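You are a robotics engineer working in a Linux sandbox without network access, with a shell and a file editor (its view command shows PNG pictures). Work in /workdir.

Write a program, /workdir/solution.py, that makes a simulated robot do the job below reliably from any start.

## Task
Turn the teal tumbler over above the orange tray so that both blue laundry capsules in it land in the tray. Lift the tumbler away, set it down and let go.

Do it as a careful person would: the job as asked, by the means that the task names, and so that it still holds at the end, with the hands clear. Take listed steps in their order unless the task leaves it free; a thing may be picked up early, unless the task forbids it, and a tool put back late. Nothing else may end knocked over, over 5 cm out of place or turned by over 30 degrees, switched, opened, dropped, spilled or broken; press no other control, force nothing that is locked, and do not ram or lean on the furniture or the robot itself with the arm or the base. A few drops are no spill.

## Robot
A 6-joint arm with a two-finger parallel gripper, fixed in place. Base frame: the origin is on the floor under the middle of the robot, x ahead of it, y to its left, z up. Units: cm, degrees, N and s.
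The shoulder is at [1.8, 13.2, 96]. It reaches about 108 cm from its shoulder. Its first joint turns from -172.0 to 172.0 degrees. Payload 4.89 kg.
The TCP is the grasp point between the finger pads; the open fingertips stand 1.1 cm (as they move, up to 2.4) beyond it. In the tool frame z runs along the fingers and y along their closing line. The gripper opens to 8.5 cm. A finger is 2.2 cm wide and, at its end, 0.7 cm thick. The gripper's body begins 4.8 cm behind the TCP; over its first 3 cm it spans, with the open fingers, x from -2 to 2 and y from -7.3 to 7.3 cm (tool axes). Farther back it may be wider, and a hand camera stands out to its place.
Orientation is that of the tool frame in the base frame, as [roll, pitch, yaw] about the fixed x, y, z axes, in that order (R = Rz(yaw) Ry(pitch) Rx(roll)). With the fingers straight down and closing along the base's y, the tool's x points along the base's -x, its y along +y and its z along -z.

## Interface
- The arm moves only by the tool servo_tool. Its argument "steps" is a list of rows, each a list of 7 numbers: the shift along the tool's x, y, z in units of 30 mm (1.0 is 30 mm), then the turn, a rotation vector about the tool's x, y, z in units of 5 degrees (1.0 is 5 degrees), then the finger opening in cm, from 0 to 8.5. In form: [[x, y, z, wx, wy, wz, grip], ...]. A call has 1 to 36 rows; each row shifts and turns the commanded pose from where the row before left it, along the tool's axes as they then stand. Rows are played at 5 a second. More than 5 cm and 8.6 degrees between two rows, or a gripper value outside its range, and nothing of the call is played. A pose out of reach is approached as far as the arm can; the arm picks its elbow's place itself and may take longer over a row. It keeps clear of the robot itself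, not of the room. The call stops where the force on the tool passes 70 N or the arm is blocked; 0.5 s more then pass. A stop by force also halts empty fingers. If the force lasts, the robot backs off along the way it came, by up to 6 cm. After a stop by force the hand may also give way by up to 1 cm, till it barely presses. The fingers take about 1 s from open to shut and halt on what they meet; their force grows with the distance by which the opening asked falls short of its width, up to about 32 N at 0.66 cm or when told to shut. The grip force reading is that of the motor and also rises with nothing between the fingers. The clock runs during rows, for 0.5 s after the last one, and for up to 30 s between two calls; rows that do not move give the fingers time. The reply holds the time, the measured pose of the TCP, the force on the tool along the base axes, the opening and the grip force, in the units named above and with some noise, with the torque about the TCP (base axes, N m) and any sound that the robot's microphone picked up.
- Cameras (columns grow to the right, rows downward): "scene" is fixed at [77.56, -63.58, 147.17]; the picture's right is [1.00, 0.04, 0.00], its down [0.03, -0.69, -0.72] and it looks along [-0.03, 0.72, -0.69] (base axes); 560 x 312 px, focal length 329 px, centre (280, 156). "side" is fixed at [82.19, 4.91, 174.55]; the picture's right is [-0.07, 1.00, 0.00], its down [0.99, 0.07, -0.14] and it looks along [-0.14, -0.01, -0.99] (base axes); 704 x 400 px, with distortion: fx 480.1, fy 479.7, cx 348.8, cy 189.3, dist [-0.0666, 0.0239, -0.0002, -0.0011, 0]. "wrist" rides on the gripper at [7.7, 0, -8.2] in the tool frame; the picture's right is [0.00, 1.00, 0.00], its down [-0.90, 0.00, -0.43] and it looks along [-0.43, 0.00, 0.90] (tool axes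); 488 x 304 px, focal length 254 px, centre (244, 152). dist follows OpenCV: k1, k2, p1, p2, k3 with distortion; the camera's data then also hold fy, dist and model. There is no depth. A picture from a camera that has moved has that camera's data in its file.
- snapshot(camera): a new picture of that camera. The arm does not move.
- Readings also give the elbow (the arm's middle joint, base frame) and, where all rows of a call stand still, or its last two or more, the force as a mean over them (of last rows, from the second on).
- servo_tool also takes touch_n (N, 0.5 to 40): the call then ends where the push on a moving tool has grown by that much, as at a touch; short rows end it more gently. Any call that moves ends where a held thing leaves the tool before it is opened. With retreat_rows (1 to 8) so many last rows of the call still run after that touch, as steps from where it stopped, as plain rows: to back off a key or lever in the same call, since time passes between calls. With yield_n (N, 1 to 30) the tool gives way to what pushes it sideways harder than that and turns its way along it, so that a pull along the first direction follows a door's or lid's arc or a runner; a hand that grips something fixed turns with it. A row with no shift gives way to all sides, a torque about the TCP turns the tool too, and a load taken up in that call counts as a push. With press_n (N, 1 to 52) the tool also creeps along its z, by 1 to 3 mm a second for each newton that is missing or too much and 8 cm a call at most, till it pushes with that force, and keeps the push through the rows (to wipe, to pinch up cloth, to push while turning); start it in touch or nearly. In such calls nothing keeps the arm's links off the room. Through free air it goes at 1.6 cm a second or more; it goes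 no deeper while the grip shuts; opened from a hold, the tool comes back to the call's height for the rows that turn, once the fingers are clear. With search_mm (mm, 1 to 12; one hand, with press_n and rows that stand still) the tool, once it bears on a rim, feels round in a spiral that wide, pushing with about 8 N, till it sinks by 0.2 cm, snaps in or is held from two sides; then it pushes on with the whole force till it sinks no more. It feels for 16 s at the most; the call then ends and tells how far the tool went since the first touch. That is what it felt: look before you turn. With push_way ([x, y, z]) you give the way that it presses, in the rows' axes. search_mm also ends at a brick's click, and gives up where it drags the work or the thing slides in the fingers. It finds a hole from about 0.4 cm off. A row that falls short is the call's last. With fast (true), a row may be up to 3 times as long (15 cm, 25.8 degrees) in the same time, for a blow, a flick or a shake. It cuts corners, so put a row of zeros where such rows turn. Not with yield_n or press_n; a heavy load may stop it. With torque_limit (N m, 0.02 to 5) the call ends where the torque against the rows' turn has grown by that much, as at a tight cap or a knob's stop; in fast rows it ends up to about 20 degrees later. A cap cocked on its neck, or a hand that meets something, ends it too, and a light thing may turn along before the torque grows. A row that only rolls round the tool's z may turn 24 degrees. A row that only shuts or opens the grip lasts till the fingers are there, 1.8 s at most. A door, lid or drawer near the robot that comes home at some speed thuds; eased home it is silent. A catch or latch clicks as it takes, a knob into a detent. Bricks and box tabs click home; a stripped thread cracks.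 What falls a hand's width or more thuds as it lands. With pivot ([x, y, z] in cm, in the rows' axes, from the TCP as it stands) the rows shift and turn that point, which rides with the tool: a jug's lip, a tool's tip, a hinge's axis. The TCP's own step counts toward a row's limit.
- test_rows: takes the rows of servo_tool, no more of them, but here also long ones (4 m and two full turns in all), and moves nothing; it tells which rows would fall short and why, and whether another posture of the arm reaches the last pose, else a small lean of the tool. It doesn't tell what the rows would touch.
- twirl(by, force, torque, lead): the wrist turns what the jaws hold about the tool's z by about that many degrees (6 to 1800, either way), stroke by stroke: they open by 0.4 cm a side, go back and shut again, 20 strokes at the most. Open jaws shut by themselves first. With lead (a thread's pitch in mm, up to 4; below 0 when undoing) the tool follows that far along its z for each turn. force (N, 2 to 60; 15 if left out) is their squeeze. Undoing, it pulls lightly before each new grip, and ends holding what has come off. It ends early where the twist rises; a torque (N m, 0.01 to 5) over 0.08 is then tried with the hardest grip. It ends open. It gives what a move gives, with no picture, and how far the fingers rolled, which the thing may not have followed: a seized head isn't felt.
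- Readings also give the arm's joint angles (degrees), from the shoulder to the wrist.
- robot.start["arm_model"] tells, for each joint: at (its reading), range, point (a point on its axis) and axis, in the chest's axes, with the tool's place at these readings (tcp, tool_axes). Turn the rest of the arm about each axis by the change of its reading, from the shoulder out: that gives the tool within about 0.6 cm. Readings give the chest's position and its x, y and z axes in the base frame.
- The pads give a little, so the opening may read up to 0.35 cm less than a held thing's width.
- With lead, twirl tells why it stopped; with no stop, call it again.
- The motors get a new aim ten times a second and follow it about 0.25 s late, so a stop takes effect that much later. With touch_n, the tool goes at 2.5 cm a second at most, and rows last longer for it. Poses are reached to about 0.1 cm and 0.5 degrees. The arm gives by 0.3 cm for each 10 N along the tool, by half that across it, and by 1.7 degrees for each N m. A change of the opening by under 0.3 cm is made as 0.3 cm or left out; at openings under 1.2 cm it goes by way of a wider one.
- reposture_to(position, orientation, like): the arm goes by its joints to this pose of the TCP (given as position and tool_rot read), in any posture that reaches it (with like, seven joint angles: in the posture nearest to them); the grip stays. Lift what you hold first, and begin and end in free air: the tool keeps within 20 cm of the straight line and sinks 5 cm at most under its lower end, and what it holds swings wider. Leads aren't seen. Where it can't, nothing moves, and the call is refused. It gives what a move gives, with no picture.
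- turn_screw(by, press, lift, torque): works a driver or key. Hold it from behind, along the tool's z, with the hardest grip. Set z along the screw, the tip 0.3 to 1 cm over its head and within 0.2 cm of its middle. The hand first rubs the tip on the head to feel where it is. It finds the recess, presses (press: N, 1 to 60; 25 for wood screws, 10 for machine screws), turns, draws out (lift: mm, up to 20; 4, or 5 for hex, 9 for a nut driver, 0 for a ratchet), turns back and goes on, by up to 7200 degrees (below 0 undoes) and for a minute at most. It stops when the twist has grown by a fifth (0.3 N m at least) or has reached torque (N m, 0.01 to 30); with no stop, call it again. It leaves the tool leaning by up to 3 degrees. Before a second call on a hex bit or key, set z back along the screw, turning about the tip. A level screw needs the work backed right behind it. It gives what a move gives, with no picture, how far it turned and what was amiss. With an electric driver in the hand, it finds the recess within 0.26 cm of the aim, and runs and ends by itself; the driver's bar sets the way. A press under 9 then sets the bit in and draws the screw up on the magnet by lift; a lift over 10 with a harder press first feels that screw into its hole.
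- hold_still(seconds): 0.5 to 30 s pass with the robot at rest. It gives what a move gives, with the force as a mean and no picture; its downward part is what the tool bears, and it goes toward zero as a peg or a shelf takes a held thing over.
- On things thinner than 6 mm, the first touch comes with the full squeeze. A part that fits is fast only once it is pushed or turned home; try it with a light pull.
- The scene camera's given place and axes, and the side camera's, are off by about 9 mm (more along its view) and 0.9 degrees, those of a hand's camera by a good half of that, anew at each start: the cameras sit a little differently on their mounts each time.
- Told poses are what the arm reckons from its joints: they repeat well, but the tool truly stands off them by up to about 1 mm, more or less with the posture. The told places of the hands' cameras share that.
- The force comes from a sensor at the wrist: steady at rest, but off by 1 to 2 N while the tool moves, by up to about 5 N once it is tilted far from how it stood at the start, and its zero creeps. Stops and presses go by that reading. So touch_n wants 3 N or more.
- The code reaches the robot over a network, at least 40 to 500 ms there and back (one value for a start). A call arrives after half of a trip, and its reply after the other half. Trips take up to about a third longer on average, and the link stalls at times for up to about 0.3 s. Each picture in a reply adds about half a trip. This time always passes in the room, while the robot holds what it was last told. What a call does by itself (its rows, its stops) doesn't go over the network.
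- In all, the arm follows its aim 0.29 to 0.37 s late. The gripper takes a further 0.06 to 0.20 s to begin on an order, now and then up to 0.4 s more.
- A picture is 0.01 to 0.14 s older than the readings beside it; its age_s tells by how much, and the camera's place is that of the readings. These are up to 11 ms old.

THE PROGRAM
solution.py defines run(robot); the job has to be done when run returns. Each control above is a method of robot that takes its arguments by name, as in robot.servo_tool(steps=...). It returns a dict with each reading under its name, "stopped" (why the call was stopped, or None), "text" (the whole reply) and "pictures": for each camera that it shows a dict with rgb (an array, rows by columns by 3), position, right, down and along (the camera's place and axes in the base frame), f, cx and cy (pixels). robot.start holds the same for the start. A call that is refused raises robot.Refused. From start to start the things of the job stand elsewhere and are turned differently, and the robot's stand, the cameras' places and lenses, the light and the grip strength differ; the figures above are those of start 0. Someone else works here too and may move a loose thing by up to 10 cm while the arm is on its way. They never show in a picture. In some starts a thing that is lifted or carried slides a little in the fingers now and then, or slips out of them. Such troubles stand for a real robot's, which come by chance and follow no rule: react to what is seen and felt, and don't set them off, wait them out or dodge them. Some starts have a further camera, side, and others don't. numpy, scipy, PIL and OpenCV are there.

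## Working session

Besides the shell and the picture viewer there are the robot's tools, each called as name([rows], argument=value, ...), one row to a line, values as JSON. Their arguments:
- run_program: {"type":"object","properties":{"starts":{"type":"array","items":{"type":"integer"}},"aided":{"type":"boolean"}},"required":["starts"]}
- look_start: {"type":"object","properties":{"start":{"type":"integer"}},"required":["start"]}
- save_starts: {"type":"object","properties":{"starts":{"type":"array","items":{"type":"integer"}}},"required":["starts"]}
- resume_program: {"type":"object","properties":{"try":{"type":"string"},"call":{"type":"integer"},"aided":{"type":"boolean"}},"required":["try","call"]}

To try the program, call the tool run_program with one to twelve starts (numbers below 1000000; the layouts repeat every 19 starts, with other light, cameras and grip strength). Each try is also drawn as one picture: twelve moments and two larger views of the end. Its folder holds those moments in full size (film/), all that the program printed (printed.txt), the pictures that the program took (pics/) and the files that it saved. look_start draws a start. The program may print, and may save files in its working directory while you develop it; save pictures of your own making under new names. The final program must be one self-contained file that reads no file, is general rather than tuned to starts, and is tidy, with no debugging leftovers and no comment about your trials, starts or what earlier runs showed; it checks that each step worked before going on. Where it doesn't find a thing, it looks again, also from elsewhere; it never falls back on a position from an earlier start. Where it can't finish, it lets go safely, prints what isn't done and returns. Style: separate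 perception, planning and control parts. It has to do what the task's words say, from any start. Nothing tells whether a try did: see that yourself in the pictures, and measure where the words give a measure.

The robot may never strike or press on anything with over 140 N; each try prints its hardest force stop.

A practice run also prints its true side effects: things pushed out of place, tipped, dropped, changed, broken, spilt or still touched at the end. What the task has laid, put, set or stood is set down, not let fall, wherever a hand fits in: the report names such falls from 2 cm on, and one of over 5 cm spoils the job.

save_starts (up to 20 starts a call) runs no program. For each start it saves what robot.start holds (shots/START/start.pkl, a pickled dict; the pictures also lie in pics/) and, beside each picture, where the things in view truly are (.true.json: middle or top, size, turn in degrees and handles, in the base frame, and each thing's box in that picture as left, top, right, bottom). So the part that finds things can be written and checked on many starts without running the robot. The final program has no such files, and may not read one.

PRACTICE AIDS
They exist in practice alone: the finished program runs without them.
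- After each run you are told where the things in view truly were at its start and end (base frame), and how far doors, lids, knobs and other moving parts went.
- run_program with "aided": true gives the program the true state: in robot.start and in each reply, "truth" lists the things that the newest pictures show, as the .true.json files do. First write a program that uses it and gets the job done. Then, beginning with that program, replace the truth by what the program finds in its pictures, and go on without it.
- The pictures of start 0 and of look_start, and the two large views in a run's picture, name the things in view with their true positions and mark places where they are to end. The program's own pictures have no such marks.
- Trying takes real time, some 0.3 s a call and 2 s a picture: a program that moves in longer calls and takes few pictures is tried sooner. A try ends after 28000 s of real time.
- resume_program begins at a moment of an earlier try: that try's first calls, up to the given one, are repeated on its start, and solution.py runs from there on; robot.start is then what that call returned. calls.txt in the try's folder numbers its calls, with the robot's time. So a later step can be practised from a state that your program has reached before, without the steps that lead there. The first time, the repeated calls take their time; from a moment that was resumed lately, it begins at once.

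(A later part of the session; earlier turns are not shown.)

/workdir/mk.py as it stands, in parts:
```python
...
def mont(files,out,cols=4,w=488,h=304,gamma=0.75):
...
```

run_program(starts=[1,2,3,4,5,6,7,8,9,10], aided=true)

```text
start 1: the program ran to its end; ended at 66 s after 31 calls; force stops 0; side effects: none; picture: runs/003_start1/film.png
truly, at the start (base frame, cm): teal tumbler middle [92.9, -31.2, 70.1], turned -72.0 degrees; orange tray middle [89.0, 5.2, 68.0], turned -91.0 degrees; laundry capsule middle [92.9, -31.2, 68.5], turned -72.0 degrees
truly, at the end (base frame, cm): teal tumbler middle [92.9, -31.3, 70.1], turned -73.0 degrees; orange tray middle [89.0, 5.2, 68.0], turned -91.0 degrees; laundry capsule middle [86.8, 11.2, 66.5], turned -4.0 degrees; laundry capsule middle [86.4, 7.0, 66.5], turned 91.0 degrees; flush knob middle [96.5, -17.8, 104.4], slid to -0.0 (shut 0.0, open 0.8)
truly, parts that move: flush knob slides from 0 (shut) to 8 (open) mm: -0 at the start, -0 to -0 on the way, -0 at the end; toilet seat turns from 0 (shut) to 96 (open) degrees: -0 at the start, -0 to -0 on the way, -0 at the end; toilet lid turns from 0 (shut) to 98 (open) degrees: -0 at the start, -0 to -0 on the way, -0 at the end; angle valve knob turns from 0 (shut) to 90 (open) degrees: 0 at the start, 0 to 0 on the way, 0 at the end
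9.6 [-35.3, 69.2, 0.0, 60.5, 28.8, -62.0, -5.2] None [] [('tumbler', [92.9, -31.3, 70.1], 0), ('ge tray', [89.0, 5.2, 68.0], 0), ('capsule', [92.9, -31.3, 68.5], 0)]
lift 25.6 [92.89, -31.23, 80.07] [0.6, -3.8, -0.7] 7.14 19.8 [-35.5, 62.0, 0.0, 61.9, 22.3, -61.5, -5.4] None [] [('tumbler', [92.9, -31.3, 78.0], 1), ('ge tray', [89.0, 5.2, 68.0], 0), ('capsule', [92.8, -31.2, 76.4], 1)]
carry 30.8 [89.17, 2.21, 80.0] [0.3, -4.3, -0.5] 7.14 20.3 [-10.7, 50.8, 0.0, 86.1, 36.5, -80.0, -2.1] None [] [('tumbler', [89.2, 2.2, 78.0], 1), ('ge tray', [89.0, 5.2, 68.0], 0), ('capsule', [89.1, 2.2, 76.3], 1)]
tip 36.3 [89.04, 2.19, 75.99] [1.1, -3.2, -1.1] 7.14 19.6 [-6.6, 55.2, 0.0, 72.0, 7.8, -94.1, -93.1] None [] [('tumbler', [89.0, 0.1, 76.0], 90), ('ge tray', [89.0, 5.2, 68.0], 0), ('capsule', [89.4, -1.5, 75.1], 90)]
tip2 39.7 [89.04, 2.14, 75.95] [0.6, -3.4, -0.8] 7.14 19.6 [-7.4, 54.4, 0.0, 77.0, 17.5, -91.3, -128.6] None [] [('tumbler', [89.6, 0.5, 76.9], 120), ('ge tray', [89.0, 5.2, 68.0], 0), ('capsule', [86.4, 7.0, 66.5], 0)]
tip3 43.1 [88.99, 2.29, 82.99] [1.0, -3.7, -0.2] 7.14 19.4 [-10.1, 52.1, 0.0, 92.3, 61.1, -81.8, -168.9] None [] [('tumbler', [89.1, 1.9, 85.0], 169), ('ge tray', [89.0, 5.2, 68.0], 0), ('capsule', [86.4, 7.0, 66.5], 0)]
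back 48.9 [88.96, 2.1, 80.16] [0.2, -3.8, 0.3] 7.14 19.9 [-11.2, 50.5, 0.0, 86.8, 37.1, -78.6, -2.0] None [] [('tumbler', [89.0, 2.1, 78.1], 0), ('ge tray', [89.0, 5.2, 68.0], 0), ('capsule', [86.4, 7.0, 66.5], 0)]
home 54.4 [92.83, -31.19, 74.2] [1.1, -3.5, 0.2] 7.14 19.4 [-35.3, 67.1, 0.0, 61.3, 27.1, -62.1, -5.3] None [] [('tumbler', [92.8, -31.2, 72.1], 0), ('ge tray', [89.0, 5.2, 68.0], 0), ('capsule', [86.4, 7.0, 66.5], 0)]
down 57.8 [92.95, -31.23, 72.16] [1.0, -4.0, 0.8] 7.14 19.4 [-35.3, 69.2, 0.0, 60.3, 28.3, -62.1, -5.3] stopped in row 13: the force on the tool changed by as much as was asked; the commanded pose now lies on the row's line, as far along as the tool got [] [('tumbler', [92.9, -31.3, 70.1], 0), ('ge tray', [89.0, 5.2, 68.0], 0), ('capsule', [86.4, 7.0, 66.5], 0)]
jaw 59.8 [92.95, -31.22, 72.16] [0.5, -3.7, 0.6] 8.5 0.1 [-35.3, 69.2, 0.0, 60.3, 28.3, -62.1, -5.3] None [] [('tumbler', [92.9, -31.3, 70.1], 0), ('ge tray', [89.0, 5.2, 68.0], 0), ('capsule', [86.4, 7.0, 66.5], 0)]
out 65.0 [63.84, -13.03, 101.97] [0.2, -3.3, 0.0] 8.5 0.0 [-40.0, 8.7, 0.0, 106.3, -9.6, -55.3, -21.5] None [] [('tumbler', [92.9, -31.3, 70.1], 0), ('ge tray', [89.0, 5.2, 68.0], 0), ('capsule', [86.4, 7.0, 66.5], 0)]

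start 2: the program ran to its end; ended at 65 s after 31 calls; force stops 0; side effects: none; picture: runs/003_start2/film.png
truly, at the start (base frame, cm): teal tumbler middle [92.9, -30.1, 70.1], turned 121.0 degrees; orange tray middle [93.9, -4.8, 68.0], turned -91.0 degrees; laundry capsule middle [92.9, -30.1, 68.5], turned 121.0 degrees
truly, at the end (base frame, cm): teal tumbler middle [92.9, -30.0, 70.1], turned 123.0 degrees; orange tray middle [93.9, -4.7, 68.0], turned -91.0 degrees; laundry capsule middle [88.1, -8.3, 67.2], turned -127.0 degrees; laundry capsule middle [98.1, 4.4, 66.5], turned -156.0 degrees; flush knob middle [101.5, -27.8, 104.4], slid to -0.0 (shut 0.0, open 0.8)
truly, parts that move: flush knob slides from 0 (shut) to 8 (open) mm: -0 at the start, -0 to -0 on the way, -0 at the end; toilet lid turns from 0 (shut) to 98 (open) degrees: -0 at the start, -0 to -0 on the way, -0 at the end; toilet seat turns from 0 (shut) to 96 (open) degrees: -0 at the start, -0 to -0 on the way, -0 at the end; angle valve knob turns from 0 (shut) to 90 (open) degrees: 0 at the start, 0 to 0 on the way, 0 at the end
 62.7, 22.8, -61.5, -5.5] None [] [('tumbler', [92.9, -30.1, 78.3], 0), ('ge tray', [93.9, -4.8, 68.0], 0), ('capsule', [92.9, -30.2, 76.7], 0)]
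carry 30.6 [93.91, -7.88, 80.07] [0.0, 0.3, -0.2] 6.99 24.3 [-19.0, 56.1, 0.0, 74.6, 30.1, -71.5, -3.3] None [] [('tumbler', [93.9, -7.9, 77.7], 1), ('ge tray', [93.9, -4.8, 68.0], 0), ('capsule', [93.8, -7.9, 76.1], 1)]
tip 36.1 [93.94, -7.77, 76.02] [-0.5, 0.8, -0.1] 6.99 23.8 [-14.5, 61.1, 0.0, 59.5, 1.2, -87.4, -97.2] None [] [('tumbler', [93.9, -10.1, 76.0], 90), ('ge tray', [93.9, -4.8, 68.0], 0), ('capsule', [94.1, -9.1, 74.6], 159)]
tip2 39.5 [93.92, -7.72, 76.05] [-0.4, 0.2, 0.0] 6.99 23.2 [-15.5, 59.8, 0.0, 65.2, 11.0, -83.8, -131.6] None [] [('tumbler', [94.6, -9.6, 77.2], 119), ('ge tray', [93.9, -4.7, 68.0], 0), ('capsule', [98.1, 4.4, 66.5], 0)]
tip3 43.0 [93.86, -7.88, 82.98] [-0.2, 0.7, 0.4] 6.99 23.3 [-18.3, 56.7, 0.0, 81.6, 55.2, -73.9, -168.2] None [] [('tumbler', [94.0, -8.3, 85.3], 169), ('ge tray', [93.9, -4.7, 68.0], 0), ('capsule', [88.1, -8.3, 67.2], 67), ('capsule', [98.1, 4.4, 66.5], 0)]
back 48.9 [94.0, -7.82, 80.11] [-0.5, 0.5, 0.5] 6.92 23.2 [-19.0, 56.2, 0.0, 74.4, 29.8, -71.1, -3.4] None [] [('tumbler', [93.9, -7.8, 78.1], 1), ('ge tray', [93.9, -4.7, 68.0], 0), ('capsule', [88.1, -8.3, 67.2], 67), ('capsule', [98.1, 4.4, 66.5], 0)]
home 53.4 [92.88, -30.07, 74.1] [-0.5, 0.5, 1.1] 6.92 22.7 [-34.9, 66.9, 0.0, 61.9, 27.4, -61.1, -5.6] None [] [('tumbler', [92.8, -30.0, 72.1], 1), ('ge tray', [93.9, -4.7, 68.0], 0), ('capsule', [88.1, -8.3, 67.2], 67), ('capsule', [98.1, 4.4, 66.5], 0)]
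down 57.1 [92.88, -30.1, 72.09] [-0.3, 0.8, 2.1] 6.92 23.2 [-34.8, 68.8, 0.0, 61.3, 28.8, -61.7, -5.5] stopped in row 14: the force on the tool changed by as much as was asked; the commanded pose now lies on the row's line, as far along as the tool got [] [('tumbler', [92.9, -30.1, 70.1], 1), ('ge tray', [93.9, -4.7, 68.0], 0), ('capsule', [88.1, -8.3, 67.2], 67), ('capsule', [98.1, 4.4, 66.5], 0)]
jaw 59.0 [92.87, -30.1, 72.09] [-0.1, 0.7, 1.5] 8.51 0.1 [-34.8, 68.8, 0.0, 61.3, 28.8, -61.7, -5.5] None [] [('tumbler', [92.9, -30.0, 70.1], 0), ('ge tray', [93.9, -4.7, 68.0], 0), ('capsule', [88.1, -8.3, 67.2], 67), ('capsule', [98.1, 4.4, 66.5], 0)]
out 64.0 [66.29, -17.57, 101.99] [0.1, 0.8, 0.4] 8.51 0.2 [-42.8, 14.2, 0.0, 99.6, -11.7, -52.8, -23.2] None [] [('tumbler', [92.9, -30.0, 70.1], 0), ('ge tray', [93.9, -4.7, 68.0], 0), ('capsule', [88.1, -8.3, 67.2], 67), ('capsule', [98.1, 4.4, 66.5], 0)]

start 3: the program ran to its end; ended at 58 s after 31 calls; force stops 0; side effects: none; picture: runs/003_start3/film.png
truly, at the start (base frame, cm): teal tumbler middle [91.5, -25.0, 70.1], turned -90.0 degrees; orange tray middle [88.9, 5.3, 68.0], turned -91.0 degrees; laundry capsule middle [91.5, -25.0, 68.5], turned -90.0 degrees; flush knob middle [96.5, -17.8, 104.4], slid to -0.0 (shut 0.0, open 0.8)
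truly, at the end (base frame, cm): teal tumbler middle [91.6, -25.0, 70.1], turned -90.0 degrees; orange tray middle [89.0, 5.3, 68.0], turned -91.0 degrees; laundry capsule middle [93.8, 13.5, 66.5], turned -81.0 degrees; laundry capsule middle [85.9, 14.3, 66.5], turned -5.0 degrees; flush knob middle [96.5, -17.8, 104.4], slid to -0.0 (shut 0.0, open 0.8)
truly, parts that move: flush knob slides from 0 (shut) to 8 (open) mm: -0 at the start, -0 to -0 on the way, -0 at the end; toilet seat turns from 0 (shut) to 96 (open) degrees: -0 at the start, -0 to -0 on the way, -0 at the end; toilet lid turns from 0 (shut) to 98 (open) degrees: -0 at the start, -0 to -0 on the way, -0 at the end; angle valve knob turns from 0 (shut) to 90 (open) degrees: 0 at the start, 0 to 0 on the way, 0 at the end
91.6, -25.0, 68.5], 0)]
lift 22.5 [91.44, -25.02, 80.08] [0.5, -1.0, -0.3] 7.1 33.2 [-33.2, 58.2, 0.0, 70.1, 26.8, -59.2, -6.1] None [] [('tumbler', [91.6, -25.1, 78.1], 1), ('ge tray', [88.9, 5.3, 68.0], 0), ('capsule', [91.5, -25.1, 76.5], 1)]
carry 26.9 [88.93, 2.31, 80.13] [0.6, -0.7, -0.4] 7.1 33.7 [-10.9, 50.5, 0.0, 86.7, 36.7, -79.2, -2.0] None [] [('tumbler', [89.0, 2.3, 78.1], 1), ('ge tray', [88.9, 5.3, 68.0], 0), ('capsule', [89.0, 2.3, 76.5], 1)]
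tip 31.4 [88.95, 2.32, 76.03] [1.2, -0.9, 0.5] 7.1 33.3 [-6.4, 55.2, 0.0, 71.8, 7.2, -94.4, -93.0] None [] [('tumbler', [89.0, 0.3, 76.0], 90), ('ge tray', [88.9, 5.3, 68.0], 0), ('capsule', [89.7, 0.0, 74.7], 153)]
tip2 34.7 [88.93, 2.29, 76.05] [1.5, -1.4, 0.7] 7.1 33.9 [-7.2, 54.2, 0.0, 77.3, 17.9, -91.8, -128.5] None [] [('tumbler', [89.6, 0.7, 77.0], 121), ('ge tray', [89.0, 5.3, 68.0], 0), ('capsule', [85.9, 14.3, 66.5], 0)]
tip3 37.6 [88.94, 2.29, 82.95] [0.2, -1.1, 0.0] 7.1 33.4 [-10.1, 52.2, 0.0, 92.4, 61.1, -81.8, -169.0] None [] [('tumbler', [89.2, 2.0, 85.0], 170), ('ge tray', [89.0, 5.3, 68.0], 0), ('capsule', [85.9, 14.3, 66.5], 0)]
back 43.2 [88.91, 2.3, 80.19] [0.4, -1.7, 0.1] 7.1 33.3 [-10.9, 50.5, 0.0, 86.8, 37.0, -79.3, -2.1] None [] [('tumbler', [89.0, 2.3, 78.2], 1), ('ge tray', [89.0, 5.3, 68.0], 0), ('capsule', [85.9, 14.3, 66.5], 0)]
home 47.5 [91.6, -25.02, 74.03] [0.3, -0.9, 0.8] 7.1 33.1 [-33.2, 64.1, 0.0, 68.9, 31.9, -58.9, -5.7] None [] [('tumbler', [91.7, -25.0, 72.0], 0), ('ge tray', [89.0, 5.3, 68.0], 0), ('capsule', [93.8, 13.5, 66.5], 0), ('capsule', [85.9, 14.3, 66.5], 0)]
down 50.7 [91.56, -24.97, 72.14] [0.6, -1.6, 1.2] 7.1 33.4 [-33.0, 65.8, 0.0, 68.3, 32.6, -59.6, -5.7] stopped in row 13: the force on the tool changed by as much as was asked; the commanded pose now lies on the row's line, as far along as the tool got [] [('tumbler', [91.7, -25.0, 70.1], 0), ('ge tray', [89.0, 5.3, 68.0], 0), ('capsule', [93.8, 13.5, 66.5], 0), ('capsule', [85.9, 14.3, 66.5], 0)]
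jaw 52.4 [91.56, -24.97, 72.15] [0.5, -1.5, 0.8] 8.47 0.0 [-33.0, 65.8, 0.0, 68.3, 32.6, -59.6, -5.7] None [] [('tumbler', [91.6, -25.0, 70.1], 0), ('ge tray', [89.0, 5.3, 68.0], 0), ('capsule', [93.8, 13.5, 66.5], 0), ('capsule', [85.9, 14.3, 66.5], 0)]
out 57.5 [63.19, -9.86, 102.01] [0.6, -1.2, 0.6] 8.47 0.0 [-36.6, 6.2, 0.0, 108.7, -8.6, -58.3, -19.1] None [] [('tumbler', [91.6, -25.0, 70.1], 0), ('ge tray', [89.0, 5.3, 68.0], 0), ('capsule', [93.8, 13.5, 66.5], 0), ('capsule', [85.9, 14.3, 66.5], 0)]

start 4: the program ran to its end; ended at 62 s after 31 calls; force stops 0; side effects: none; picture: runs/003_start4/film.png
truly, at the start (base frame, cm): teal tumbler middle [84.2, -24.5, 70.1], turned 128.0 degrees; orange tray middle [84.0, 10.2, 68.0], turned -91.0 degrees; laundry capsule middle [84.2, -24.5, 68.5], turned 128.0 degrees
truly, at the end (base frame, cm): teal tumbler middle [84.4, -24.5, 70.1], turned 125.0 degrees; orange tray middle [84.0, 10.2, 68.0], turned -91.0 degrees; laundry capsule middle [77.5, 13.2, 67.2], turned 45.0 degrees; laundry capsule middle [89.7, 16.5, 66.5], turned 23.0 degrees; flush knob middle [91.5, -12.8, 104.4], slid to -0.0 (shut 0.0, open 0.8)
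truly, parts that move: flush knob slides from 0 (shut) to 8 (open) mm: -0 at the start, -0 to -0 on the way, -0 at the end; toilet seat turns from 0 (shut) to 96 (open) degrees: -0 at the start, -0 to -0 on the way, -0 at the end; toilet lid turns from 0 (shut) to 98 (open) degrees: -0 at the start, -0 to -0 on the way, -0 at the end; angle valve knob turns from 0 (shut) to 90 (open) degrees: 0 at the start, 0 to 0 on the way, 0 at the end
e tray', [84.0, 10.2, 68.0], 0), ('capsule', [84.2, -24.5, 68.5], 0)]
lift 24.2 [84.22, -24.45, 80.08] [-1.3, 0.4, 0.3] 7.0 40.0 [-36.1, 50.9, 0.0, 86.4, 35.7, -57.7, -6.4] None [] [('tumbler', [84.3, -24.5, 78.1], 0), ('ge tray', [84.0, 10.2, 68.0], 0), ('capsule', [84.3, -24.5, 76.5], 0)]
carry 29.1 [84.05, 7.17, 80.15] [-1.3, 0.2, 0.9] 7.0 39.7 [-6.6, 46.6, 0.0, 96.0, 42.7, -83.4, -1.2] None [] [('tumbler', [84.1, 7.2, 78.1], 0), ('ge tray', [84.0, 10.2, 68.0], 0), ('capsule', [84.1, 7.2, 76.5], 0)]
tip 34.0 [83.97, 7.23, 75.98] [-0.6, 0.7, 1.2] 7.0 39.8 [-1.9, 50.7, 0.0, 81.4, 12.1, -98.4, -90.6] None [] [('tumbler', [84.0, 5.2, 75.9], 90), ('ge tray', [84.0, 10.2, 68.0], 0), ('capsule', [84.2, 5.6, 74.4], 166)]
tip2 37.2 [83.99, 7.19, 76.05] [-0.9, 0.5, 1.4] 6.92 36.5 [-2.8, 50.0, 0.0, 86.2, 21.9, -95.8, -126.6] None [] [('tumbler', [84.6, 5.8, 76.8], 119), ('ge tray', [84.0, 10.2, 68.0], 0), ('capsule', [89.7, 16.5, 66.5], 0)]
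tip3 40.4 [83.96, 7.21, 82.97] [-1.7, 0.8, 0.5] 6.92 36.7 [-5.9, 48.8, 0.0, 101.1, 66.7, -85.7, -169.5] None [] [('tumbler', [84.2, 6.9, 84.6], 169), ('ge tray', [84.0, 10.2, 68.0], 0), ('capsule', [77.5, 13.2, 67.2], 123), ('capsule', [89.7, 16.5, 66.5], 0)]
back 46.1 [83.98, 7.19, 80.06] [-1.6, 0.5, 1.4] 6.92 36.7 [-6.8, 46.6, 0.0, 96.0, 42.6, -83.1, -1.3] None [] [('tumbler', [84.1, 7.2, 78.3], 2), ('ge tray', [84.0, 10.2, 68.0], 0), ('capsule', [77.5, 13.2, 67.2], 123), ('capsule', [89.7, 16.5, 66.5], 0)]
home 51.1 [84.24, -24.53, 74.01] [-0.7, 0.9, 1.1] 6.76 39.0 [-36.2, 57.2, 0.0, 85.2, 40.7, -57.5, -6.1] None [] [('tumbler', [84.4, -24.5, 73.5], 2), ('ge tray', [84.0, 10.2, 68.0], 0), ('capsule', [77.5, 13.2, 67.2], 123), ('capsule', [89.7, 16.5, 66.5], 0)]
down 54.5 [84.14, -24.49, 71.58] [-0.7, 1.3, 1.3] 6.76 39.7 [-36.0, 59.7, 0.0, 84.8, 42.8, -58.3, -6.4] None [] [('tumbler', [84.3, -24.5, 71.0], 2), ('ge tray', [84.0, 10.2, 68.0], 0), ('capsule', [77.5, 13.2, 67.2], 123), ('capsule', [89.7, 16.5, 66.5], 0)]
jaw 56.4 [84.14, -24.49, 71.58] [-1.0, 1.3, 1.9] 8.52 0.0 [-36.0, 59.7, 0.0, 84.8, 42.8, -58.3, -6.4] None [] [('tumbler', [84.4, -24.5, 70.1], 0), ('ge tray', [84.0, 10.2, 68.0], 0), ('capsule', [77.5, 13.2, 67.2], 123), ('capsule', [89.7, 16.5, 66.5], 0)]
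out 61.4 [57.09, -7.31, 102.1] [-1.1, 0.5, 1.6] 8.52 0.0 [-39.9, -2.8, 0.0, 118.0, -10.0, -55.4, -21.7] None [] [('tumbler', [84.4, -24.5, 70.1], 0), ('ge tray', [84.0, 10.2, 68.0], 0), ('capsule', [77.5, 13.2, 67.2], 123), ('capsule', [89.7, 16.5, 66.5], 0)]

start 5: the program ran to its end; ended at 58 s after 31 calls; force stops 0; side effects: none; picture: runs/003_start5/film.png
truly, at the start (base frame, cm): teal tumbler middle [89.6, -38.2, 70.1], turned 16.0 degrees; orange tray middle [83.9, 10.3, 68.0], turned -91.0 degrees; laundry capsule middle [89.6, -38.2, 68.5], turned 17.0 degrees
truly, at the end (base frame, cm): teal tumbler middle [89.7, -38.2, 70.1], turned 17.0 degrees; orange tray middle [83.9, 10.3, 68.0], turned -90.0 degrees; laundry capsule middle [78.6, 19.1, 66.5], turned 42.0 degrees; laundry capsule middle [89.2, 10.9, 66.5], turned -33.0 degrees; flush knob middle [91.5, -12.8, 104.4], slid to -0.0 (shut 0.0, open 0.8)
truly, parts that move: flush knob slides from 0 (shut) to 8 (open) mm: -0 at the start, -0 to -0 on the way, -0 at the end; angle valve knob turns from 0 (shut) to 90 (open) degrees: 0 at the start, 0 to 0 on the way, 0 at the end
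.2, -64.5, -5.0] None [] [('tumbler', [89.7, -38.2, 70.1], 0), ('ge tray', [83.9, 10.3, 68.0], 0), ('capsule', [89.7, -38.2, 68.5], 0)]
lift 20.8 [89.62, -38.18, 80.05] [-0.5, -3.7, -2.5] 7.03 21.4 [-39.5, 61.0, 0.0, 63.9, 23.6, -64.5, -5.1] None [] [('tumbler', [89.6, -38.1, 78.0], 0), ('ge tray', [83.9, 10.3, 68.0], 0), ('capsule', [89.6, -38.1, 76.4], 0)]
carry 26.2 [83.79, 7.25, 80.27] [-1.2, -4.6, -1.5] 7.03 21.2 [-6.6, 46.2, 0.0, 96.4, 42.6, -83.4, -1.0] None [] [('tumbler', [83.8, 7.3, 78.3], 0), ('ge tray', [83.9, 10.3, 68.0], 0), ('capsule', [83.8, 7.3, 76.6], 0)]
tip 30.5 [83.89, 7.32, 75.99] [0.8, -3.1, -1.5] 7.03 22.0 [-2.0, 50.5, 0.0, 82.0, 12.9, -98.0, -91.1] None [] [('tumbler', [83.9, 5.2, 76.1], 90), ('ge tray', [83.9, 10.3, 68.0], 0), ('capsule', [83.3, 3.6, 75.5], 90)]
tip2 33.6 [83.88, 7.3, 76.01] [0.6, -3.3, -1.3] 7.03 22.2 [-2.7, 49.9, 0.0, 86.3, 22.0, -96.0, -126.3] None [] [('tumbler', [84.5, 5.6, 77.2], 120), ('ge tray', [83.9, 10.3, 68.0], 0), ('capsule', [89.2, 10.9, 66.5], 0)]
tip3 36.3 [83.81, 7.3, 83.06] [-3.3, -5.3, -1.9] 7.03 22.3 [-5.8, 48.8, 0.0, 101.3, 67.3, -85.8, -169.3] None [] [('tumbler', [83.9, 7.0, 85.2], 170), ('ge tray', [83.9, 10.3, 68.0], 0), ('capsule', [89.2, 10.9, 66.5], 0)]
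back 41.8 [83.97, 7.24, 80.05] [-1.0, -3.9, -0.9] 7.03 21.3 [-6.5, 46.5, 0.0, 95.9, 42.0, -83.7, -1.4] None [] [('tumbler', [84.0, 7.3, 78.0], 0), ('ge tray', [83.9, 10.3, 68.0], 0), ('capsule', [89.2, 10.9, 66.5], 0)]
home 47.8 [89.66, -38.2, 74.04] [-0.4, -3.9, -1.1] 7.03 21.7 [-39.6, 66.6, 0.0, 62.8, 28.4, -64.1, -4.8] None [] [('tumbler', [89.7, -38.2, 72.0], 0), ('ge tray', [83.9, 10.3, 68.0], 0), ('capsule', [89.2, 10.9, 66.5], 0)]
down 51.0 [89.65, -38.21, 72.12] [-0.9, -4.0, -0.2] 7.03 21.9 [-39.7, 68.5, 0.0, 62.1, 29.8, -64.1, -4.8] stopped in row 13: the force on the tool changed by as much as was asked; the commanded pose now lies on the row's line, as far along as the tool got [] [('tumbler', [89.7, -38.2, 70.1], 0), ('ge tray', [83.9, 10.3, 68.0], 0), ('capsule', [89.2, 10.9, 66.5], 0)]
jaw 52.7 [89.65, -38.21, 72.12] [-0.8, -3.8, -0.7] 8.52 0.0 [-39.7, 68.5, 0.0, 62.1, 29.7, -64.1, -4.8] None [] [('tumbler', [89.7, -38.2, 70.1], 0), ('ge tray', [83.9, 10.3, 68.0], 0), ('capsule', [89.2, 10.9, 66.5], 0)]
out 58.0 [59.85, -13.88, 102.11] [0.3, -3.1, -0.9] 8.52 0.1 [-45.3, 4.5, 0.0, 111.1, -11.5, -51.3, -25.4] None [] [('tumbler', [89.7, -38.2, 70.1], 0), ('ge tray', [83.9, 10.3, 68.0], 0), ('capsule', [89.2, 10.9, 66.5], 0)]

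start 6: the program ran to its end; ended at 56 s after 31 calls; force stops 0; side effects: none; picture: runs/003_start6/film.png
truly, at the start (base frame, cm): teal tumbler middle [91.1, -26.8, 70.1], turned 86.0 degrees; orange tray middle [89.0, 10.2, 68.0], turned -91.0 degrees; laundry capsule middle [91.1, -26.8, 68.5], turned 86.0 degrees
truly, at the end (base frame, cm): teal tumbler middle [91.2, -26.8, 70.1], turned 86.0 degrees; orange tray middle [89.0, 10.2, 68.0], turned -91.0 degrees; laundry capsule middle [86.7, 11.9, 66.5], turned 15.0 degrees; laundry capsule middle [92.6, 15.7, 66.5], turned 3.0 degrees; flush knob middle [96.5, -12.8, 104.4], slid to -0.0 (shut 0.0, open 0.8)
truly, parts that move: flush knob slides from 0 (shut) to 8 (open) mm: -0 at the start, -0 to -0 on the way, -0 at the end; toilet seat turns from 0 (shut) to 96 (open) degrees: -0 at the start, -0 to -0 on the way, -0 at the end; toilet lid turns from 0 (shut) to 98 (open) degrees: -0 at the start, -0 to -0 on the way, -0 at the end; angle valve knob turns from 0 (shut) to 90 (open) degrees: 0 at the start, 0 to 0 on the way, 0 at the end
.1, -59.8, -5.9] None [] [('tumbler', [91.2, -26.8, 78.1], 0), ('ge tray', [89.0, 10.2, 68.0], 0), ('capsule', [91.1, -26.8, 76.5], 0)]
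carry 25.4 [89.15, 7.21, 79.89] [-2.7, 3.3, 1.4] 7.13 20.7 [-5.9, 51.4, 0.0, 85.6, 37.1, -84.6, -1.0] None [] [('tumbler', [89.2, 7.2, 77.9], 0), ('ge tray', [89.0, 10.2, 68.0], 0), ('capsule', [89.2, 7.2, 76.3], 0)]
tip 29.7 [89.09, 7.21, 76.06] [-0.3, 1.4, 1.0] 7.13 20.9 [-1.8, 56.1, 0.0, 69.9, 6.3, -98.4, -91.0] None [] [('tumbler', [89.1, 5.2, 76.1], 90), ('ge tray', [89.0, 10.2, 68.0], 0), ('capsule', [89.4, 7.0, 74.3], 171)]
tip2 32.8 [89.0, 7.12, 76.0] [-0.9, 1.8, 1.4] 7.13 21.2 [-2.8, 55.0, 0.0, 75.4, 16.3, -95.5, -126.5] None [] [('tumbler', [89.6, 5.5, 77.0], 120), ('ge tray', [89.0, 10.2, 68.0], 0), ('capsule', [92.6, 15.7, 66.5], 180)]
tip3 35.6 [88.96, 7.22, 82.99] [-2.2, 2.0, 3.0] 7.13 20.2 [-5.3, 52.6, 0.0, 91.5, 61.1, -86.4, -169.8] None [] [('tumbler', [89.1, 6.9, 85.0], 170), ('ge tray', [89.0, 10.2, 68.0], 0), ('capsule', [86.7, 11.9, 66.5], 180), ('capsule', [92.6, 15.7, 66.5], 180)]
back 41.1 [89.04, 7.16, 80.02] [-1.2, 2.3, 2.7] 7.13 20.6 [-6.1, 51.0, 0.0, 85.7, 36.4, -84.1, -1.1] None [] [('tumbler', [89.1, 7.1, 78.0], 0), ('ge tray', [89.0, 10.2, 68.0], 0), ('capsule', [86.7, 11.9, 66.5], 180), ('capsule', [92.6, 15.7, 66.5], 180)]
home 46.1 [91.15, -26.78, 74.12] [-1.3, 2.5, 2.4] 7.13 20.5 [-34.1, 64.0, 0.0, 68.7, 31.3, -59.7, -5.8] None [] [('tumbler', [91.2, -26.8, 72.1], 1), ('ge tray', [89.0, 10.2, 68.0], 0), ('capsule', [86.7, 11.9, 66.5], 180), ('capsule', [92.6, 15.7, 66.5], 180)]
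down 49.4 [91.17, -26.78, 72.08] [-1.5, 2.5, 3.7] 7.13 20.7 [-34.1, 66.0, 0.0, 68.0, 32.6, -59.7, -5.8] stopped in row 14: the force on the tool changed by as much as was asked; the commanded pose now lies on the row's line, as far along as the tool got [] [('tumbler', [91.2, -26.8, 70.1], 0), ('ge tray', [89.0, 10.2, 68.0], 0), ('capsule', [86.7, 11.9, 66.5], 180), ('capsule', [92.6, 15.7, 66.5], 180)]
jaw 50.9 [91.07, -26.78, 72.07] [-1.9, 2.5, 2.9] 8.49 0.0 [-34.2, 65.9, 0.0, 68.2, 32.7, -59.7, -5.8] None [] [('tumbler', [91.2, -26.8, 70.1], 0), ('ge tray', [89.0, 10.2, 68.0], 0), ('capsule', [86.7, 11.9, 66.5], 180), ('capsule', [92.6, 15.7, 66.5], 180)]
out 55.8 [63.15, -8.22, 102.04] [-0.9, 1.5, 1.1] 8.49 0.0 [-34.2, 5.4, 0.0, 109.4, -8.0, -60.5, -17.5] None [] [('tumbler', [91.2, -26.8, 70.1], 0), ('ge tray', [89.0, 10.2, 68.0], 0), ('capsule', [86.7, 11.9, 66.5], 180), ('capsule', [92.6, 15.7, 66.5], 180)]

start 7: the program ran to its end; ended at 60 s after 31 calls; force stops 0; side effects: none; picture: runs/003_start7/film.png
truly, at the start (base frame, cm): teal tumbler middle [89.5, -28.4, 70.1], turned 151.0 degrees; orange tray middle [89.0, 5.2, 68.0], turned -91.0 degrees; laundry capsule middle [89.5, -28.4, 68.5], turned 151.0 degrees; flush knob middle [96.5, -17.8, 104.4], slid to -0.0 (shut 0.0, open 0.8)
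truly, at the end (base frame, cm): teal tumbler middle [89.6, -28.5, 70.1], turned 149.0 degrees; orange tray middle [89.0, 5.2, 68.0], turned -91.0 degrees; laundry capsule middle [86.8, 2.9, 66.5], turned -150.0 degrees; laundry capsule middle [94.4, 13.5, 66.5], turned 61.0 degrees; flush knob middle [96.5, -17.8, 104.4], slid to -0.0 (shut 0.0, open 0.8)
truly, parts that move: flush knob slides from 0 (shut) to 8 (open) mm: -0 at the start, -0 to -0 on the way, -0 at the end; toilet seat turns from 0 (shut) to 96 (open) degrees: -0 at the start, -0 to -0 on the way, -0 at the end; toilet lid turns from 0 (shut) to 98 (open) degrees: -0 at the start, -0 to -0 on the way, -0 at the end; hand spray lever turns from 0 (shut) to 8 (open) degrees: -0 at the start, -0 to -0 on the way, -0 at the end; angle valve knob turns from 0 (shut) to 90 (open) degrees: 0 at the start, 0 to 0 on the way, 0 at the end
 [-35.5, 64.8, 0.0, 70.8, 34.1, -60.3, -5.8] None [] [('tumbler', [89.5, -28.4, 70.1], 0), ('ge tray', [89.0, 5.2, 68.0], 0), ('capsule', [89.5, -28.4, 68.5], 0)]
lift 23.5 [89.54, -28.44, 80.09] [-0.2, 0.3, -0.7] 6.99 28.5 [-35.5, 57.1, 0.0, 72.4, 28.0, -60.3, -5.9] None [] [('tumbler', [89.5, -28.6, 77.5], 2), ('ge tray', [89.0, 5.2, 68.0], 0), ('capsule', [89.6, -28.6, 75.9], 2)]
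carry 28.1 [89.05, 2.21, 80.2] [-0.1, -0.3, -0.1] 6.99 28.5 [-10.9, 50.6, 0.0, 86.5, 36.9, -79.4, -1.9] None [] [('tumbler', [89.1, 2.1, 77.6], 2), ('ge tray', [89.0, 5.2, 68.0], 0), ('capsule', [89.1, 2.1, 76.0], 2)]
tip 32.8 [89.04, 2.18, 75.98] [-0.7, 0.2, 0.0] 6.93 28.4 [-6.6, 55.3, 0.0, 71.6, 7.0, -94.1, -93.1] None [] [('tumbler', [89.1, 0.1, 75.9], 89), ('ge tray', [89.0, 5.2, 68.0], 0), ('capsule', [89.0, 0.3, 74.4], 163)]
tip2 36.0 [89.03, 2.17, 76.05] [-0.1, 0.9, 0.2] 6.93 28.8 [-7.4, 54.3, 0.0, 77.0, 17.4, -91.3, -128.5] None [] [('tumbler', [89.7, 0.5, 77.0], 119), ('ge tray', [89.0, 5.2, 68.0], 0), ('capsule', [94.4, 13.5, 66.5], 0)]
tip3 39.1 [88.94, 2.17, 82.94] [0.6, 0.5, 0.2] 6.93 28.0 [-10.2, 52.3, 0.0, 92.5, 61.8, -81.9, -169.2] None [] [('tumbler', [89.1, 1.8, 84.9], 169), ('ge tray', [89.0, 5.2, 68.0], 0), ('capsule', [94.4, 13.5, 66.5], 0)]
back 44.7 [89.04, 2.23, 80.15] [-0.6, 0.2, 1.0] 6.93 28.9 [-11.0, 50.6, 0.0, 86.6, 37.1, -78.9, -1.9] None [] [('tumbler', [89.1, 2.2, 78.2], 1), ('ge tray', [89.0, 5.2, 68.0], 0), ('capsule', [94.4, 13.5, 66.5], 0)]
home 49.6 [89.38, -28.43, 73.98] [-0.4, 0.1, 0.2] 6.93 28.5 [-35.6, 62.8, 0.0, 71.6, 32.6, -60.2, -5.7] None [] [('tumbler', [89.5, -28.4, 72.0], 1), ('ge tray', [89.0, 5.2, 68.0], 0), ('capsule', [94.4, 13.5, 66.5], 0)]
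down 52.6 [89.46, -28.4, 72.13] [0.3, 0.4, 1.9] 6.93 28.3 [-35.5, 64.7, 0.0, 71.0, 34.1, -60.5, -6.2] stopped in row 12: the force on the tool changed by as much as was asked; the commanded pose now lies on the row's line, as far along as the tool got [] [('tumbler', [89.5, -28.4, 70.1], 1), ('ge tray', [89.0, 5.2, 68.0], 0), ('capsule', [94.4, 13.5, 66.5], 0)]
jaw 54.4 [89.46, -28.4, 72.13] [0.0, 0.5, 1.1] 8.52 0.0 [-35.5, 64.7, 0.0, 71.0, 34.1, -60.5, -6.2] None [] [('tumbler', [89.6, -28.5, 70.1], 0), ('ge tray', [89.0, 5.2, 68.0], 0), ('capsule', [94.4, 13.5, 66.5], 0)]
out 59.4 [62.16, -11.65, 102.04] [0.1, 0.1, 0.3] 8.52 0.0 [-40.1, 5.9, 0.0, 109.3, -9.4, -55.2, -21.3] None [] [('tumbler', [89.6, -28.5, 70.1], 0), ('ge tray', [89.0, 5.2, 68.0], 0), ('capsule', [94.4, 13.5, 66.5], 0)]

start 8: the program ran to its end; ended at 58 s after 31 calls; force stops 0; side effects: none; picture: runs/003_start8/film.png
truly, at the start (base frame, cm): teal tumbler middle [92.1, -29.3, 70.1], turned 99.0 degrees; orange tray middle [93.9, 10.3, 68.0], turned -91.0 degrees; laundry capsule middle [92.1, -29.3, 68.5], turned 99.0 degrees
truly, at the end (base frame, cm): teal tumbler middle [92.2, -29.3, 70.1], turned 99.0 degrees; orange tray middle [94.0, 10.3, 68.0], turned -91.0 degrees; laundry capsule middle [88.3, 5.2, 66.5], turned -74.0 degrees; laundry capsule middle [90.5, 19.0, 66.5], turned -118.0 degrees; flush knob middle [101.5, -12.8, 104.4], slid to -0.0 (shut 0.0, open 0.8)
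truly, parts that move: flush knob slides from 0 (shut) to 8 (open) mm: -0 at the start, -0 to -0 on the way, -0 at the end; toilet lid turns from 0 (shut) to 98 (open) degrees: -0 at the start, -0 to -0 on the way, -0 at the end; toilet seat turns from 0 (shut) to 96 (open) degrees: -0 at the start, -0 to -0 on the way, -0 at the end; angle valve knob turns from 0 (shut) to 90 (open) degrees: 0 at the start, 0 to 0 on the way, 0 at the end
.4, -61.3, -5.6] None [] [('tumbler', [92.2, -29.3, 78.1], 0), ('ge tray', [93.9, 10.3, 68.0], 0), ('capsule', [92.2, -29.3, 76.5], 1)]
carry 27.1 [93.75, 7.38, 79.94] [4.4, -1.6, -3.1] 7.0 39.3 [-5.5, 55.9, 0.0, 75.4, 31.3, -84.3, -1.0] None [] [('tumbler', [93.9, 7.4, 78.0], 0), ('ge tray', [93.9, 10.3, 68.0], 0), ('capsule', [93.9, 7.4, 76.4], 0)]
tip 31.6 [93.99, 7.21, 76.05] [3.2, -1.4, -2.5] 7.0 39.0 [-1.6, 62.5, 0.0, 56.5, -0.8, -98.9, -91.0] None [] [('tumbler', [94.1, 5.3, 76.0], 91), ('ge tray', [93.9, 10.3, 68.0], 0), ('capsule', [94.4, 5.9, 74.6], 166)]
tip2 34.7 [93.81, 7.3, 75.99] [3.7, -1.6, -3.3] 7.0 39.2 [-2.3, 60.7, 0.0, 63.1, 9.4, -96.0, -126.2] None [] [('tumbler', [94.5, 5.7, 76.9], 120), ('ge tray', [94.0, 10.3, 68.0], 0), ('capsule', [90.5, 19.0, 66.5], 180)]
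tip3 37.6 [93.91, 7.35, 83.05] [5.0, -2.2, -2.5] 6.96 39.2 [-4.8, 56.8, 0.0, 81.2, 55.0, -86.8, -169.4] None [] [('tumbler', [94.1, 7.1, 85.0], 170), ('ge tray', [94.0, 10.3, 68.0], 0), ('capsule', [88.3, 5.2, 66.5], 180), ('capsule', [90.5, 19.0, 66.5], 180)]
back 43.2 [93.88, 7.23, 80.04] [3.9, -1.3, -2.2] 6.96 39.4 [-5.5, 55.9, 0.0, 75.1, 30.9, -84.6, -1.2] None [] [('tumbler', [94.0, 7.2, 78.1], 1), ('ge tray', [94.0, 10.3, 68.0], 0), ('capsule', [88.3, 5.2, 66.5], 180), ('capsule', [90.5, 19.0, 66.5], 180)]
home 48.5 [92.18, -29.22, 73.96] [4.0, -1.6, -2.6] 6.96 39.1 [-34.8, 66.0, 0.0, 64.4, 29.1, -60.7, -5.4] None [] [('tumbler', [92.3, -29.2, 72.0], 0), ('ge tray', [94.0, 10.3, 68.0], 0), ('capsule', [88.3, 5.2, 66.5], 180), ('capsule', [90.5, 19.0, 66.5], 180)]
down 51.6 [92.16, -29.31, 72.07] [4.1, -2.1, -1.4] 6.96 38.9 [-34.9, 67.9, 0.0, 63.7, 30.2, -60.6, -5.4] stopped in row 13: the force on the tool changed by as much as was asked; the commanded pose now lies on the row's line, as far along as the tool got [] [('tumbler', [92.3, -29.3, 70.1], 0), ('ge tray', [94.0, 10.3, 68.0], 0), ('capsule', [88.3, 5.2, 66.5], 180), ('capsule', [90.5, 19.0, 66.5], 180)]
jaw 53.3 [92.15, -29.3, 72.07] [4.6, -1.7, -2.6] 8.52 0.1 [-34.7, 67.8, 0.0, 63.9, 30.4, -61.3, -5.3] None [] [('tumbler', [92.2, -29.3, 70.1], 0), ('ge tray', [94.0, 10.3, 68.0], 0), ('capsule', [88.3, 5.2, 66.5], 180), ('capsule', [90.5, 19.0, 66.5], 180)]
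out 58.3 [66.04, -9.52, 102.16] [3.1, -0.7, -2.4] 8.52 0.1 [-33.4, 9.7, 0.0, 104.1, -9.1, -60.9, -17.4] None [] [('tumbler', [92.2, -29.3, 70.1], 0), ('ge tray', [94.0, 10.3, 68.0], 0), ('capsule', [88.3, 5.2, 66.5], 180), ('capsule', [90.5, 19.0, 66.5], 180)]

start 9: the program ran to its end; ended at 57 s after 31 calls; force stops 0; side effects: none; picture: runs/003_start9/film.png
truly, at the start (base frame, cm): teal tumbler middle [94.5, -27.1, 70.1], turned 29.0 degrees; orange tray middle [88.9, -4.8, 68.0], turned -91.0 degrees; laundry capsule middle [94.5, -27.1, 68.5], turned 29.0 degrees; checked cloth middle [57.8, 66.6, 79.2], its own corners [[62.5, 72.7, 78.1], [50.1, 75.5, 78.1], [50.6, 56.9, 78.1], [61.8, 60.7, 78.1]], 52% lying open; yellow spray head middle [72.1, 68.8, 88.0], turned -170.0 degrees; tap lever middle [90.0, 40.0, 110.1], turned to 0.0 degrees (shut 0.0, open 90.0); water sprayer middle [70.5, 68.5, 85.1], turned -170.0 degrees; red trigger middle [74.4, 69.2, 92.4], turned to -0.0 degrees (shut 0.0, open 20.0)
truly, at the end (base frame, cm): teal tumbler middle [94.6, -27.1, 70.1], turned 30.0 degrees; orange tray middle [88.9, -4.8, 68.0], turned -91.0 degrees; laundry capsule middle [83.0, -6.3, 66.5], turned 36.0 degrees; laundry capsule middle [84.3, 3.9, 66.5], turned 119.0 degrees; flush knob middle [96.5, -27.8, 104.4], slid to -0.0 (shut 0.0, open 0.8)
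truly, parts that move: tap lever turns from 0 (shut) to 90 (open) degrees: 0 at the start, 0 to 0 on the way, 0 at the end; red trigger turns from 0 (shut) to 20 (open) degrees: -0 at the start, -0 to -0 on the way, -0 at the end; flush knob slides from 0 (shut) to 8 (open) mm: -0 at the start, -0 to -0 on the way, -0 at the end; angle valve knob turns from 0 (shut) to 90 (open) degrees: 0 at the start, 0 to 0 on the way, 0 at the end; toilet seat turns from 0 (shut) to 96 (open) degrees: -0 at the start, -0 to -0 on the way, -0 at the end; toilet lid turns from 0 (shut) to 98 (open) degrees: -0 at the start, -0 to -0 on the way, -0 at the end
0, 60.7, 21.4, -60.3, -6.2] None [] [('tumbler', [94.5, -27.2, 78.0], 1), ('ge tray', [88.9, -4.8, 68.0], 0), ('capsule', [94.5, -27.2, 76.4], 1)]
carry 26.6 [88.95, -7.81, 80.2] [0.9, 0.6, -3.7] 7.1 37.6 [-20.4, 51.0, 0.0, 85.6, 35.9, -70.1, -3.6] None [] [('tumbler', [89.0, -7.8, 78.2], 0), ('ge tray', [88.9, -4.8, 68.0], 0), ('capsule', [89.0, -7.8, 76.6], 0)]
tip 31.3 [88.91, -7.74, 75.98] [1.3, 0.8, -2.3] 7.1 37.9 [-15.8, 54.8, 0.0, 72.8, 8.1, -86.0, -97.8] None [] [('tumbler', [88.9, -9.7, 75.9], 90), ('ge tray', [88.9, -4.8, 68.0], 0), ('capsule', [88.3, -11.3, 75.3], 90)]
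tip2 34.5 [88.91, -7.93, 76.05] [1.0, 0.5, -2.2] 7.1 38.7 [-16.8, 54.1, 0.0, 77.4, 17.5, -82.8, -132.1] None [] [('tumbler', [89.5, -9.6, 76.9], 120), ('ge tray', [88.9, -4.8, 68.0], 0), ('capsule', [84.3, 3.9, 66.5], 0)]
tip3 37.5 [88.89, -7.72, 82.93] [1.0, -0.3, -3.7] 7.1 38.6 [-19.8, 52.4, 0.0, 91.9, 61.2, -72.1, -168.0] None [] [('tumbler', [89.1, -8.1, 84.8], 170), ('ge tray', [88.9, -4.8, 68.0], 0), ('capsule', [83.0, -6.3, 66.5], 180), ('capsule', [84.3, 3.9, 66.5], 0)]
back 43.1 [88.9, -7.85, 80.11] [1.1, 0.4, -2.5] 7.1 38.9 [-20.6, 51.1, 0.0, 85.7, 36.2, -69.7, -3.6] None [] [('tumbler', [89.0, -7.9, 78.1], 0), ('ge tray', [88.9, -4.8, 68.0], 0), ('capsule', [83.0, -6.3, 66.5], 180), ('capsule', [84.3, 3.9, 66.5], 0)]
home 47.0 [94.6, -27.08, 74.1] [1.3, 0.8, -2.9] 7.1 38.5 [-32.9, 67.9, 0.0, 59.6, 26.2, -60.3, -5.7] None [] [('tumbler', [94.6, -27.1, 72.1], 0), ('ge tray', [88.9, -4.8, 68.0], 0), ('capsule', [83.0, -6.3, 66.5], 180), ('capsule', [84.3, 3.9, 66.5], 0)]
down 50.4 [94.51, -27.09, 72.11] [1.0, 0.8, -2.2] 7.1 38.4 [-32.9, 69.8, 0.0, 59.1, 27.5, -60.3, -5.7] stopped in row 14: the force on the tool changed by as much as was asked; the commanded pose now lies on the row's line, as far along as the tool got [] [('tumbler', [94.6, -27.1, 70.1], 0), ('ge tray', [88.9, -4.8, 68.0], 0), ('capsule', [83.0, -6.3, 66.5], 180), ('capsule', [84.3, 3.9, 66.5], 0)]
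jaw 52.2 [94.51, -27.09, 72.11] [1.1, 0.9, -2.8] 8.5 0.0 [-32.9, 69.8, 0.0, 59.1, 27.5, -60.3, -5.7] None [] [('tumbler', [94.6, -27.1, 70.1], 0), ('ge tray', [88.9, -4.8, 68.0], 0), ('capsule', [83.0, -6.3, 66.5], 180), ('capsule', [84.3, 3.9, 66.5], 0)]
out 57.0 [64.83, -15.83, 102.14] [1.8, 0.7, -1.5] 8.5 0.2 [-41.9, 11.3, 0.0, 102.7, -11.4, -54.4, -22.7] None [] [('tumbler', [94.6, -27.1, 70.1], 0), ('ge tray', [88.9, -4.8, 68.0], 0), ('capsule', [83.0, -6.3, 66.5], 180), ('capsule', [84.3, 3.9, 66.5], 0)]

start 10: the program ran to its end; ended at 58 s after 31 calls; force stops 0; side effects: none; picture: runs/003_start10/film.png
truly, at the start (base frame, cm): teal tumbler middle [101.3, -32.5, 70.1], turned -173.0 degrees; orange tray middle [98.9, 10.3, 68.0], turned -91.0 degrees; laundry capsule middle [101.3, -32.5, 68.5], turned -173.0 degrees
truly, at the end (base frame, cm): teal tumbler middle [101.5, -32.5, 70.1], turned -174.0 degrees; orange tray middle [99.0, 10.3, 68.0], turned -91.0 degrees; laundry capsule middle [102.7, 19.1, 66.5], turned -178.0 degrees; laundry capsule middle [93.9, 17.7, 66.5], turned -165.0 degrees; flush knob middle [106.5, -12.8, 104.4], slid to -0.0 (shut 0.0, open 0.8)
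truly, parts that move: flush knob slides from 0 (shut) to 8 (open) mm: -0 at the start, -0 to -0 on the way, -0 at the end; toilet seat turns from 0 (shut) to 96 (open) degrees: -0 at the start, -0 to -0 on the way, -0 at the end; toilet lid turns from 0 (shut) to 98 (open) degrees: -0 at the start, -0 to -0 on the way, -0 at the end; angle valve knob turns from 0 (shut) to 90 (open) degrees: 0 at the start, 0 to 0 on the way, 0 at the end
 10.9, -63.0, -5.2] None [] [('tumbler', [101.4, -32.6, 70.1], 0), ('ge tray', [98.9, 10.3, 68.0], 0), ('capsule', [101.4, -32.6, 68.5], 0)]
lift 21.9 [101.25, -32.52, 80.1] [1.0, -6.3, 2.3] 7.12 21.6 [-32.9, 75.9, 0.0, 32.2, 6.8, -63.0, -5.2] None [] [('tumbler', [101.4, -32.5, 78.1], 0), ('ge tray', [98.9, 10.3, 68.0], 0), ('capsule', [101.4, -32.6, 76.5], 0)]
carry 26.9 [98.73, 7.28, 79.97] [0.9, -6.4, 2.1] 7.12 22.0 [-5.2, 61.6, 0.0, 63.0, 24.7, -84.5, -1.0] None [] [('tumbler', [98.9, 7.3, 78.0], 0), ('ge tray', [98.9, 10.3, 68.0], 0), ('capsule', [98.9, 7.2, 76.4], 0)]
tip 31.2 [98.88, 7.27, 76.07] [-0.4, -4.2, 2.5] 7.12 22.0 [-1.6, 70.6, 0.0, 39.3, -10.1, -98.6, -90.8] None [] [('tumbler', [99.0, 5.2, 76.0], 90), ('ge tray', [98.9, 10.3, 68.0], 0), ('capsule', [98.7, 6.3, 74.5], 168)]
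tip2 34.3 [98.87, 7.27, 76.03] [0.1, -4.6, 3.0] 7.12 21.7 [-2.2, 67.8, 0.0, 47.8, 1.4, -96.2, -126.3] None [] [('tumbler', [99.6, 5.6, 77.0], 120), ('ge tray', [99.0, 10.3, 68.0], 0), ('capsule', [93.9, 17.7, 66.5], 0)]
tip3 37.2 [98.89, 7.35, 83.04] [2.1, -7.3, 2.4] 7.12 22.0 [-4.5, 61.9, 0.0, 69.6, 48.4, -87.3, -169.5] None [] [('tumbler', [99.1, 7.0, 85.0], 169), ('ge tray', [99.0, 10.3, 68.0], 0), ('capsule', [93.9, 17.7, 66.5], 0)]
back 42.7 [98.85, 7.25, 80.08] [1.0, -6.6, 2.5] 7.12 22.1 [-5.1, 61.7, 0.0, 62.5, 24.1, -85.0, -1.1] None [] [('tumbler', [99.0, 7.2, 78.1], 0), ('ge tray', [99.0, 10.3, 68.0], 0), ('capsule', [93.9, 17.7, 66.5], 0)]
home 48.1 [101.24, -32.47, 74.03] [1.3, -6.1, 3.1] 7.12 22.2 [-32.8, 81.1, 0.0, 30.8, 10.8, -63.2, -4.8] None [] [('tumbler', [101.4, -32.5, 72.0], 0), ('ge tray', [99.0, 10.3, 68.0], 0), ('capsule', [93.9, 17.7, 66.5], 0)]
down 51.3 [101.37, -32.56, 72.13] [1.0, -5.7, 4.4] 7.12 21.6 [-32.9, 83.5, 0.0, 28.5, 11.0, -62.7, -5.3] stopped in row 13: the force on the tool changed by as much as was asked; the commanded pose now lies on the row's line, as far along as the tool got [] [('tumbler', [101.5, -32.6, 70.1], 0), ('ge tray', [99.0, 10.3, 68.0], 0), ('capsule', [93.9, 17.7, 66.5], 0)]
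jaw 53.0 [101.36, -32.45, 72.11] [1.1, -5.9, 3.7] 8.47 0.2 [-32.9, 83.4, 0.0, 28.8, 11.2, -62.7, -5.2] None [] [('tumbler', [101.5, -32.5, 70.1], 0), ('ge tray', [99.0, 10.3, 68.0], 0), ('capsule', [93.9, 17.7, 66.5], 0)]
out 58.1 [73.17, -11.07, 102.13] [0.3, -4.7, 2.6] 8.47 0.0 [-30.0, 19.0, 0.0, 92.1, -10.5, -64.0, -15.4] None [] [('tumbler', [101.5, -32.5, 70.1], 0), ('ge tray', [99.0, 10.3, 68.0], 0), ('capsule', [93.9, 17.7, 66.5], 0)]
```

```bash
cd /workdir; cat > data.py <<'E'
import pickle,glob,numpy as np
def logs(pat='runs/003_start*'):
    for d in sorted(glob.glob(pat),key=lambda s:int(s.split('start')[-1])):
        yield d,pickle.load(open(d+'/log.pkl','rb'))
def pics(log):
    last=None
    for tag,rep in log:
        if 'position' in rep: last=rep
        for c,p in rep.get('pictures',{}).items():
            yield tag,c,p,last,{t['name']:t for t in rep.get('truth',[])}
E
python3 - <<'E'
import sys; sys.path.insert(0,'/workdir')
from data import *; from mk import mont
ims=[]
for d,log in logs():
    P=[(t,p) for t,c,p,l,T in pics(log) if c=='wrist']
    if d.endswith('start1'): print([t for t,p in P]); print(log[2][1]['text'], log[2][1]['taken'])
    for k in (1,2,5,7,-1): ims.append(P[k][1]['rgb'][:,:,::-1])
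mont(ims,'z.png',5,390,200,1.0)
E
```

```text
['start', 'hub_wrist', 'look_wrist', 'look_wrist', 'look_wrist', 'pre_wrist', 'around_wrist', 'held_wrist', 'lifted_wrist', 'over_wrist', 'back_wrist', 'end_wrist']
taken 
```

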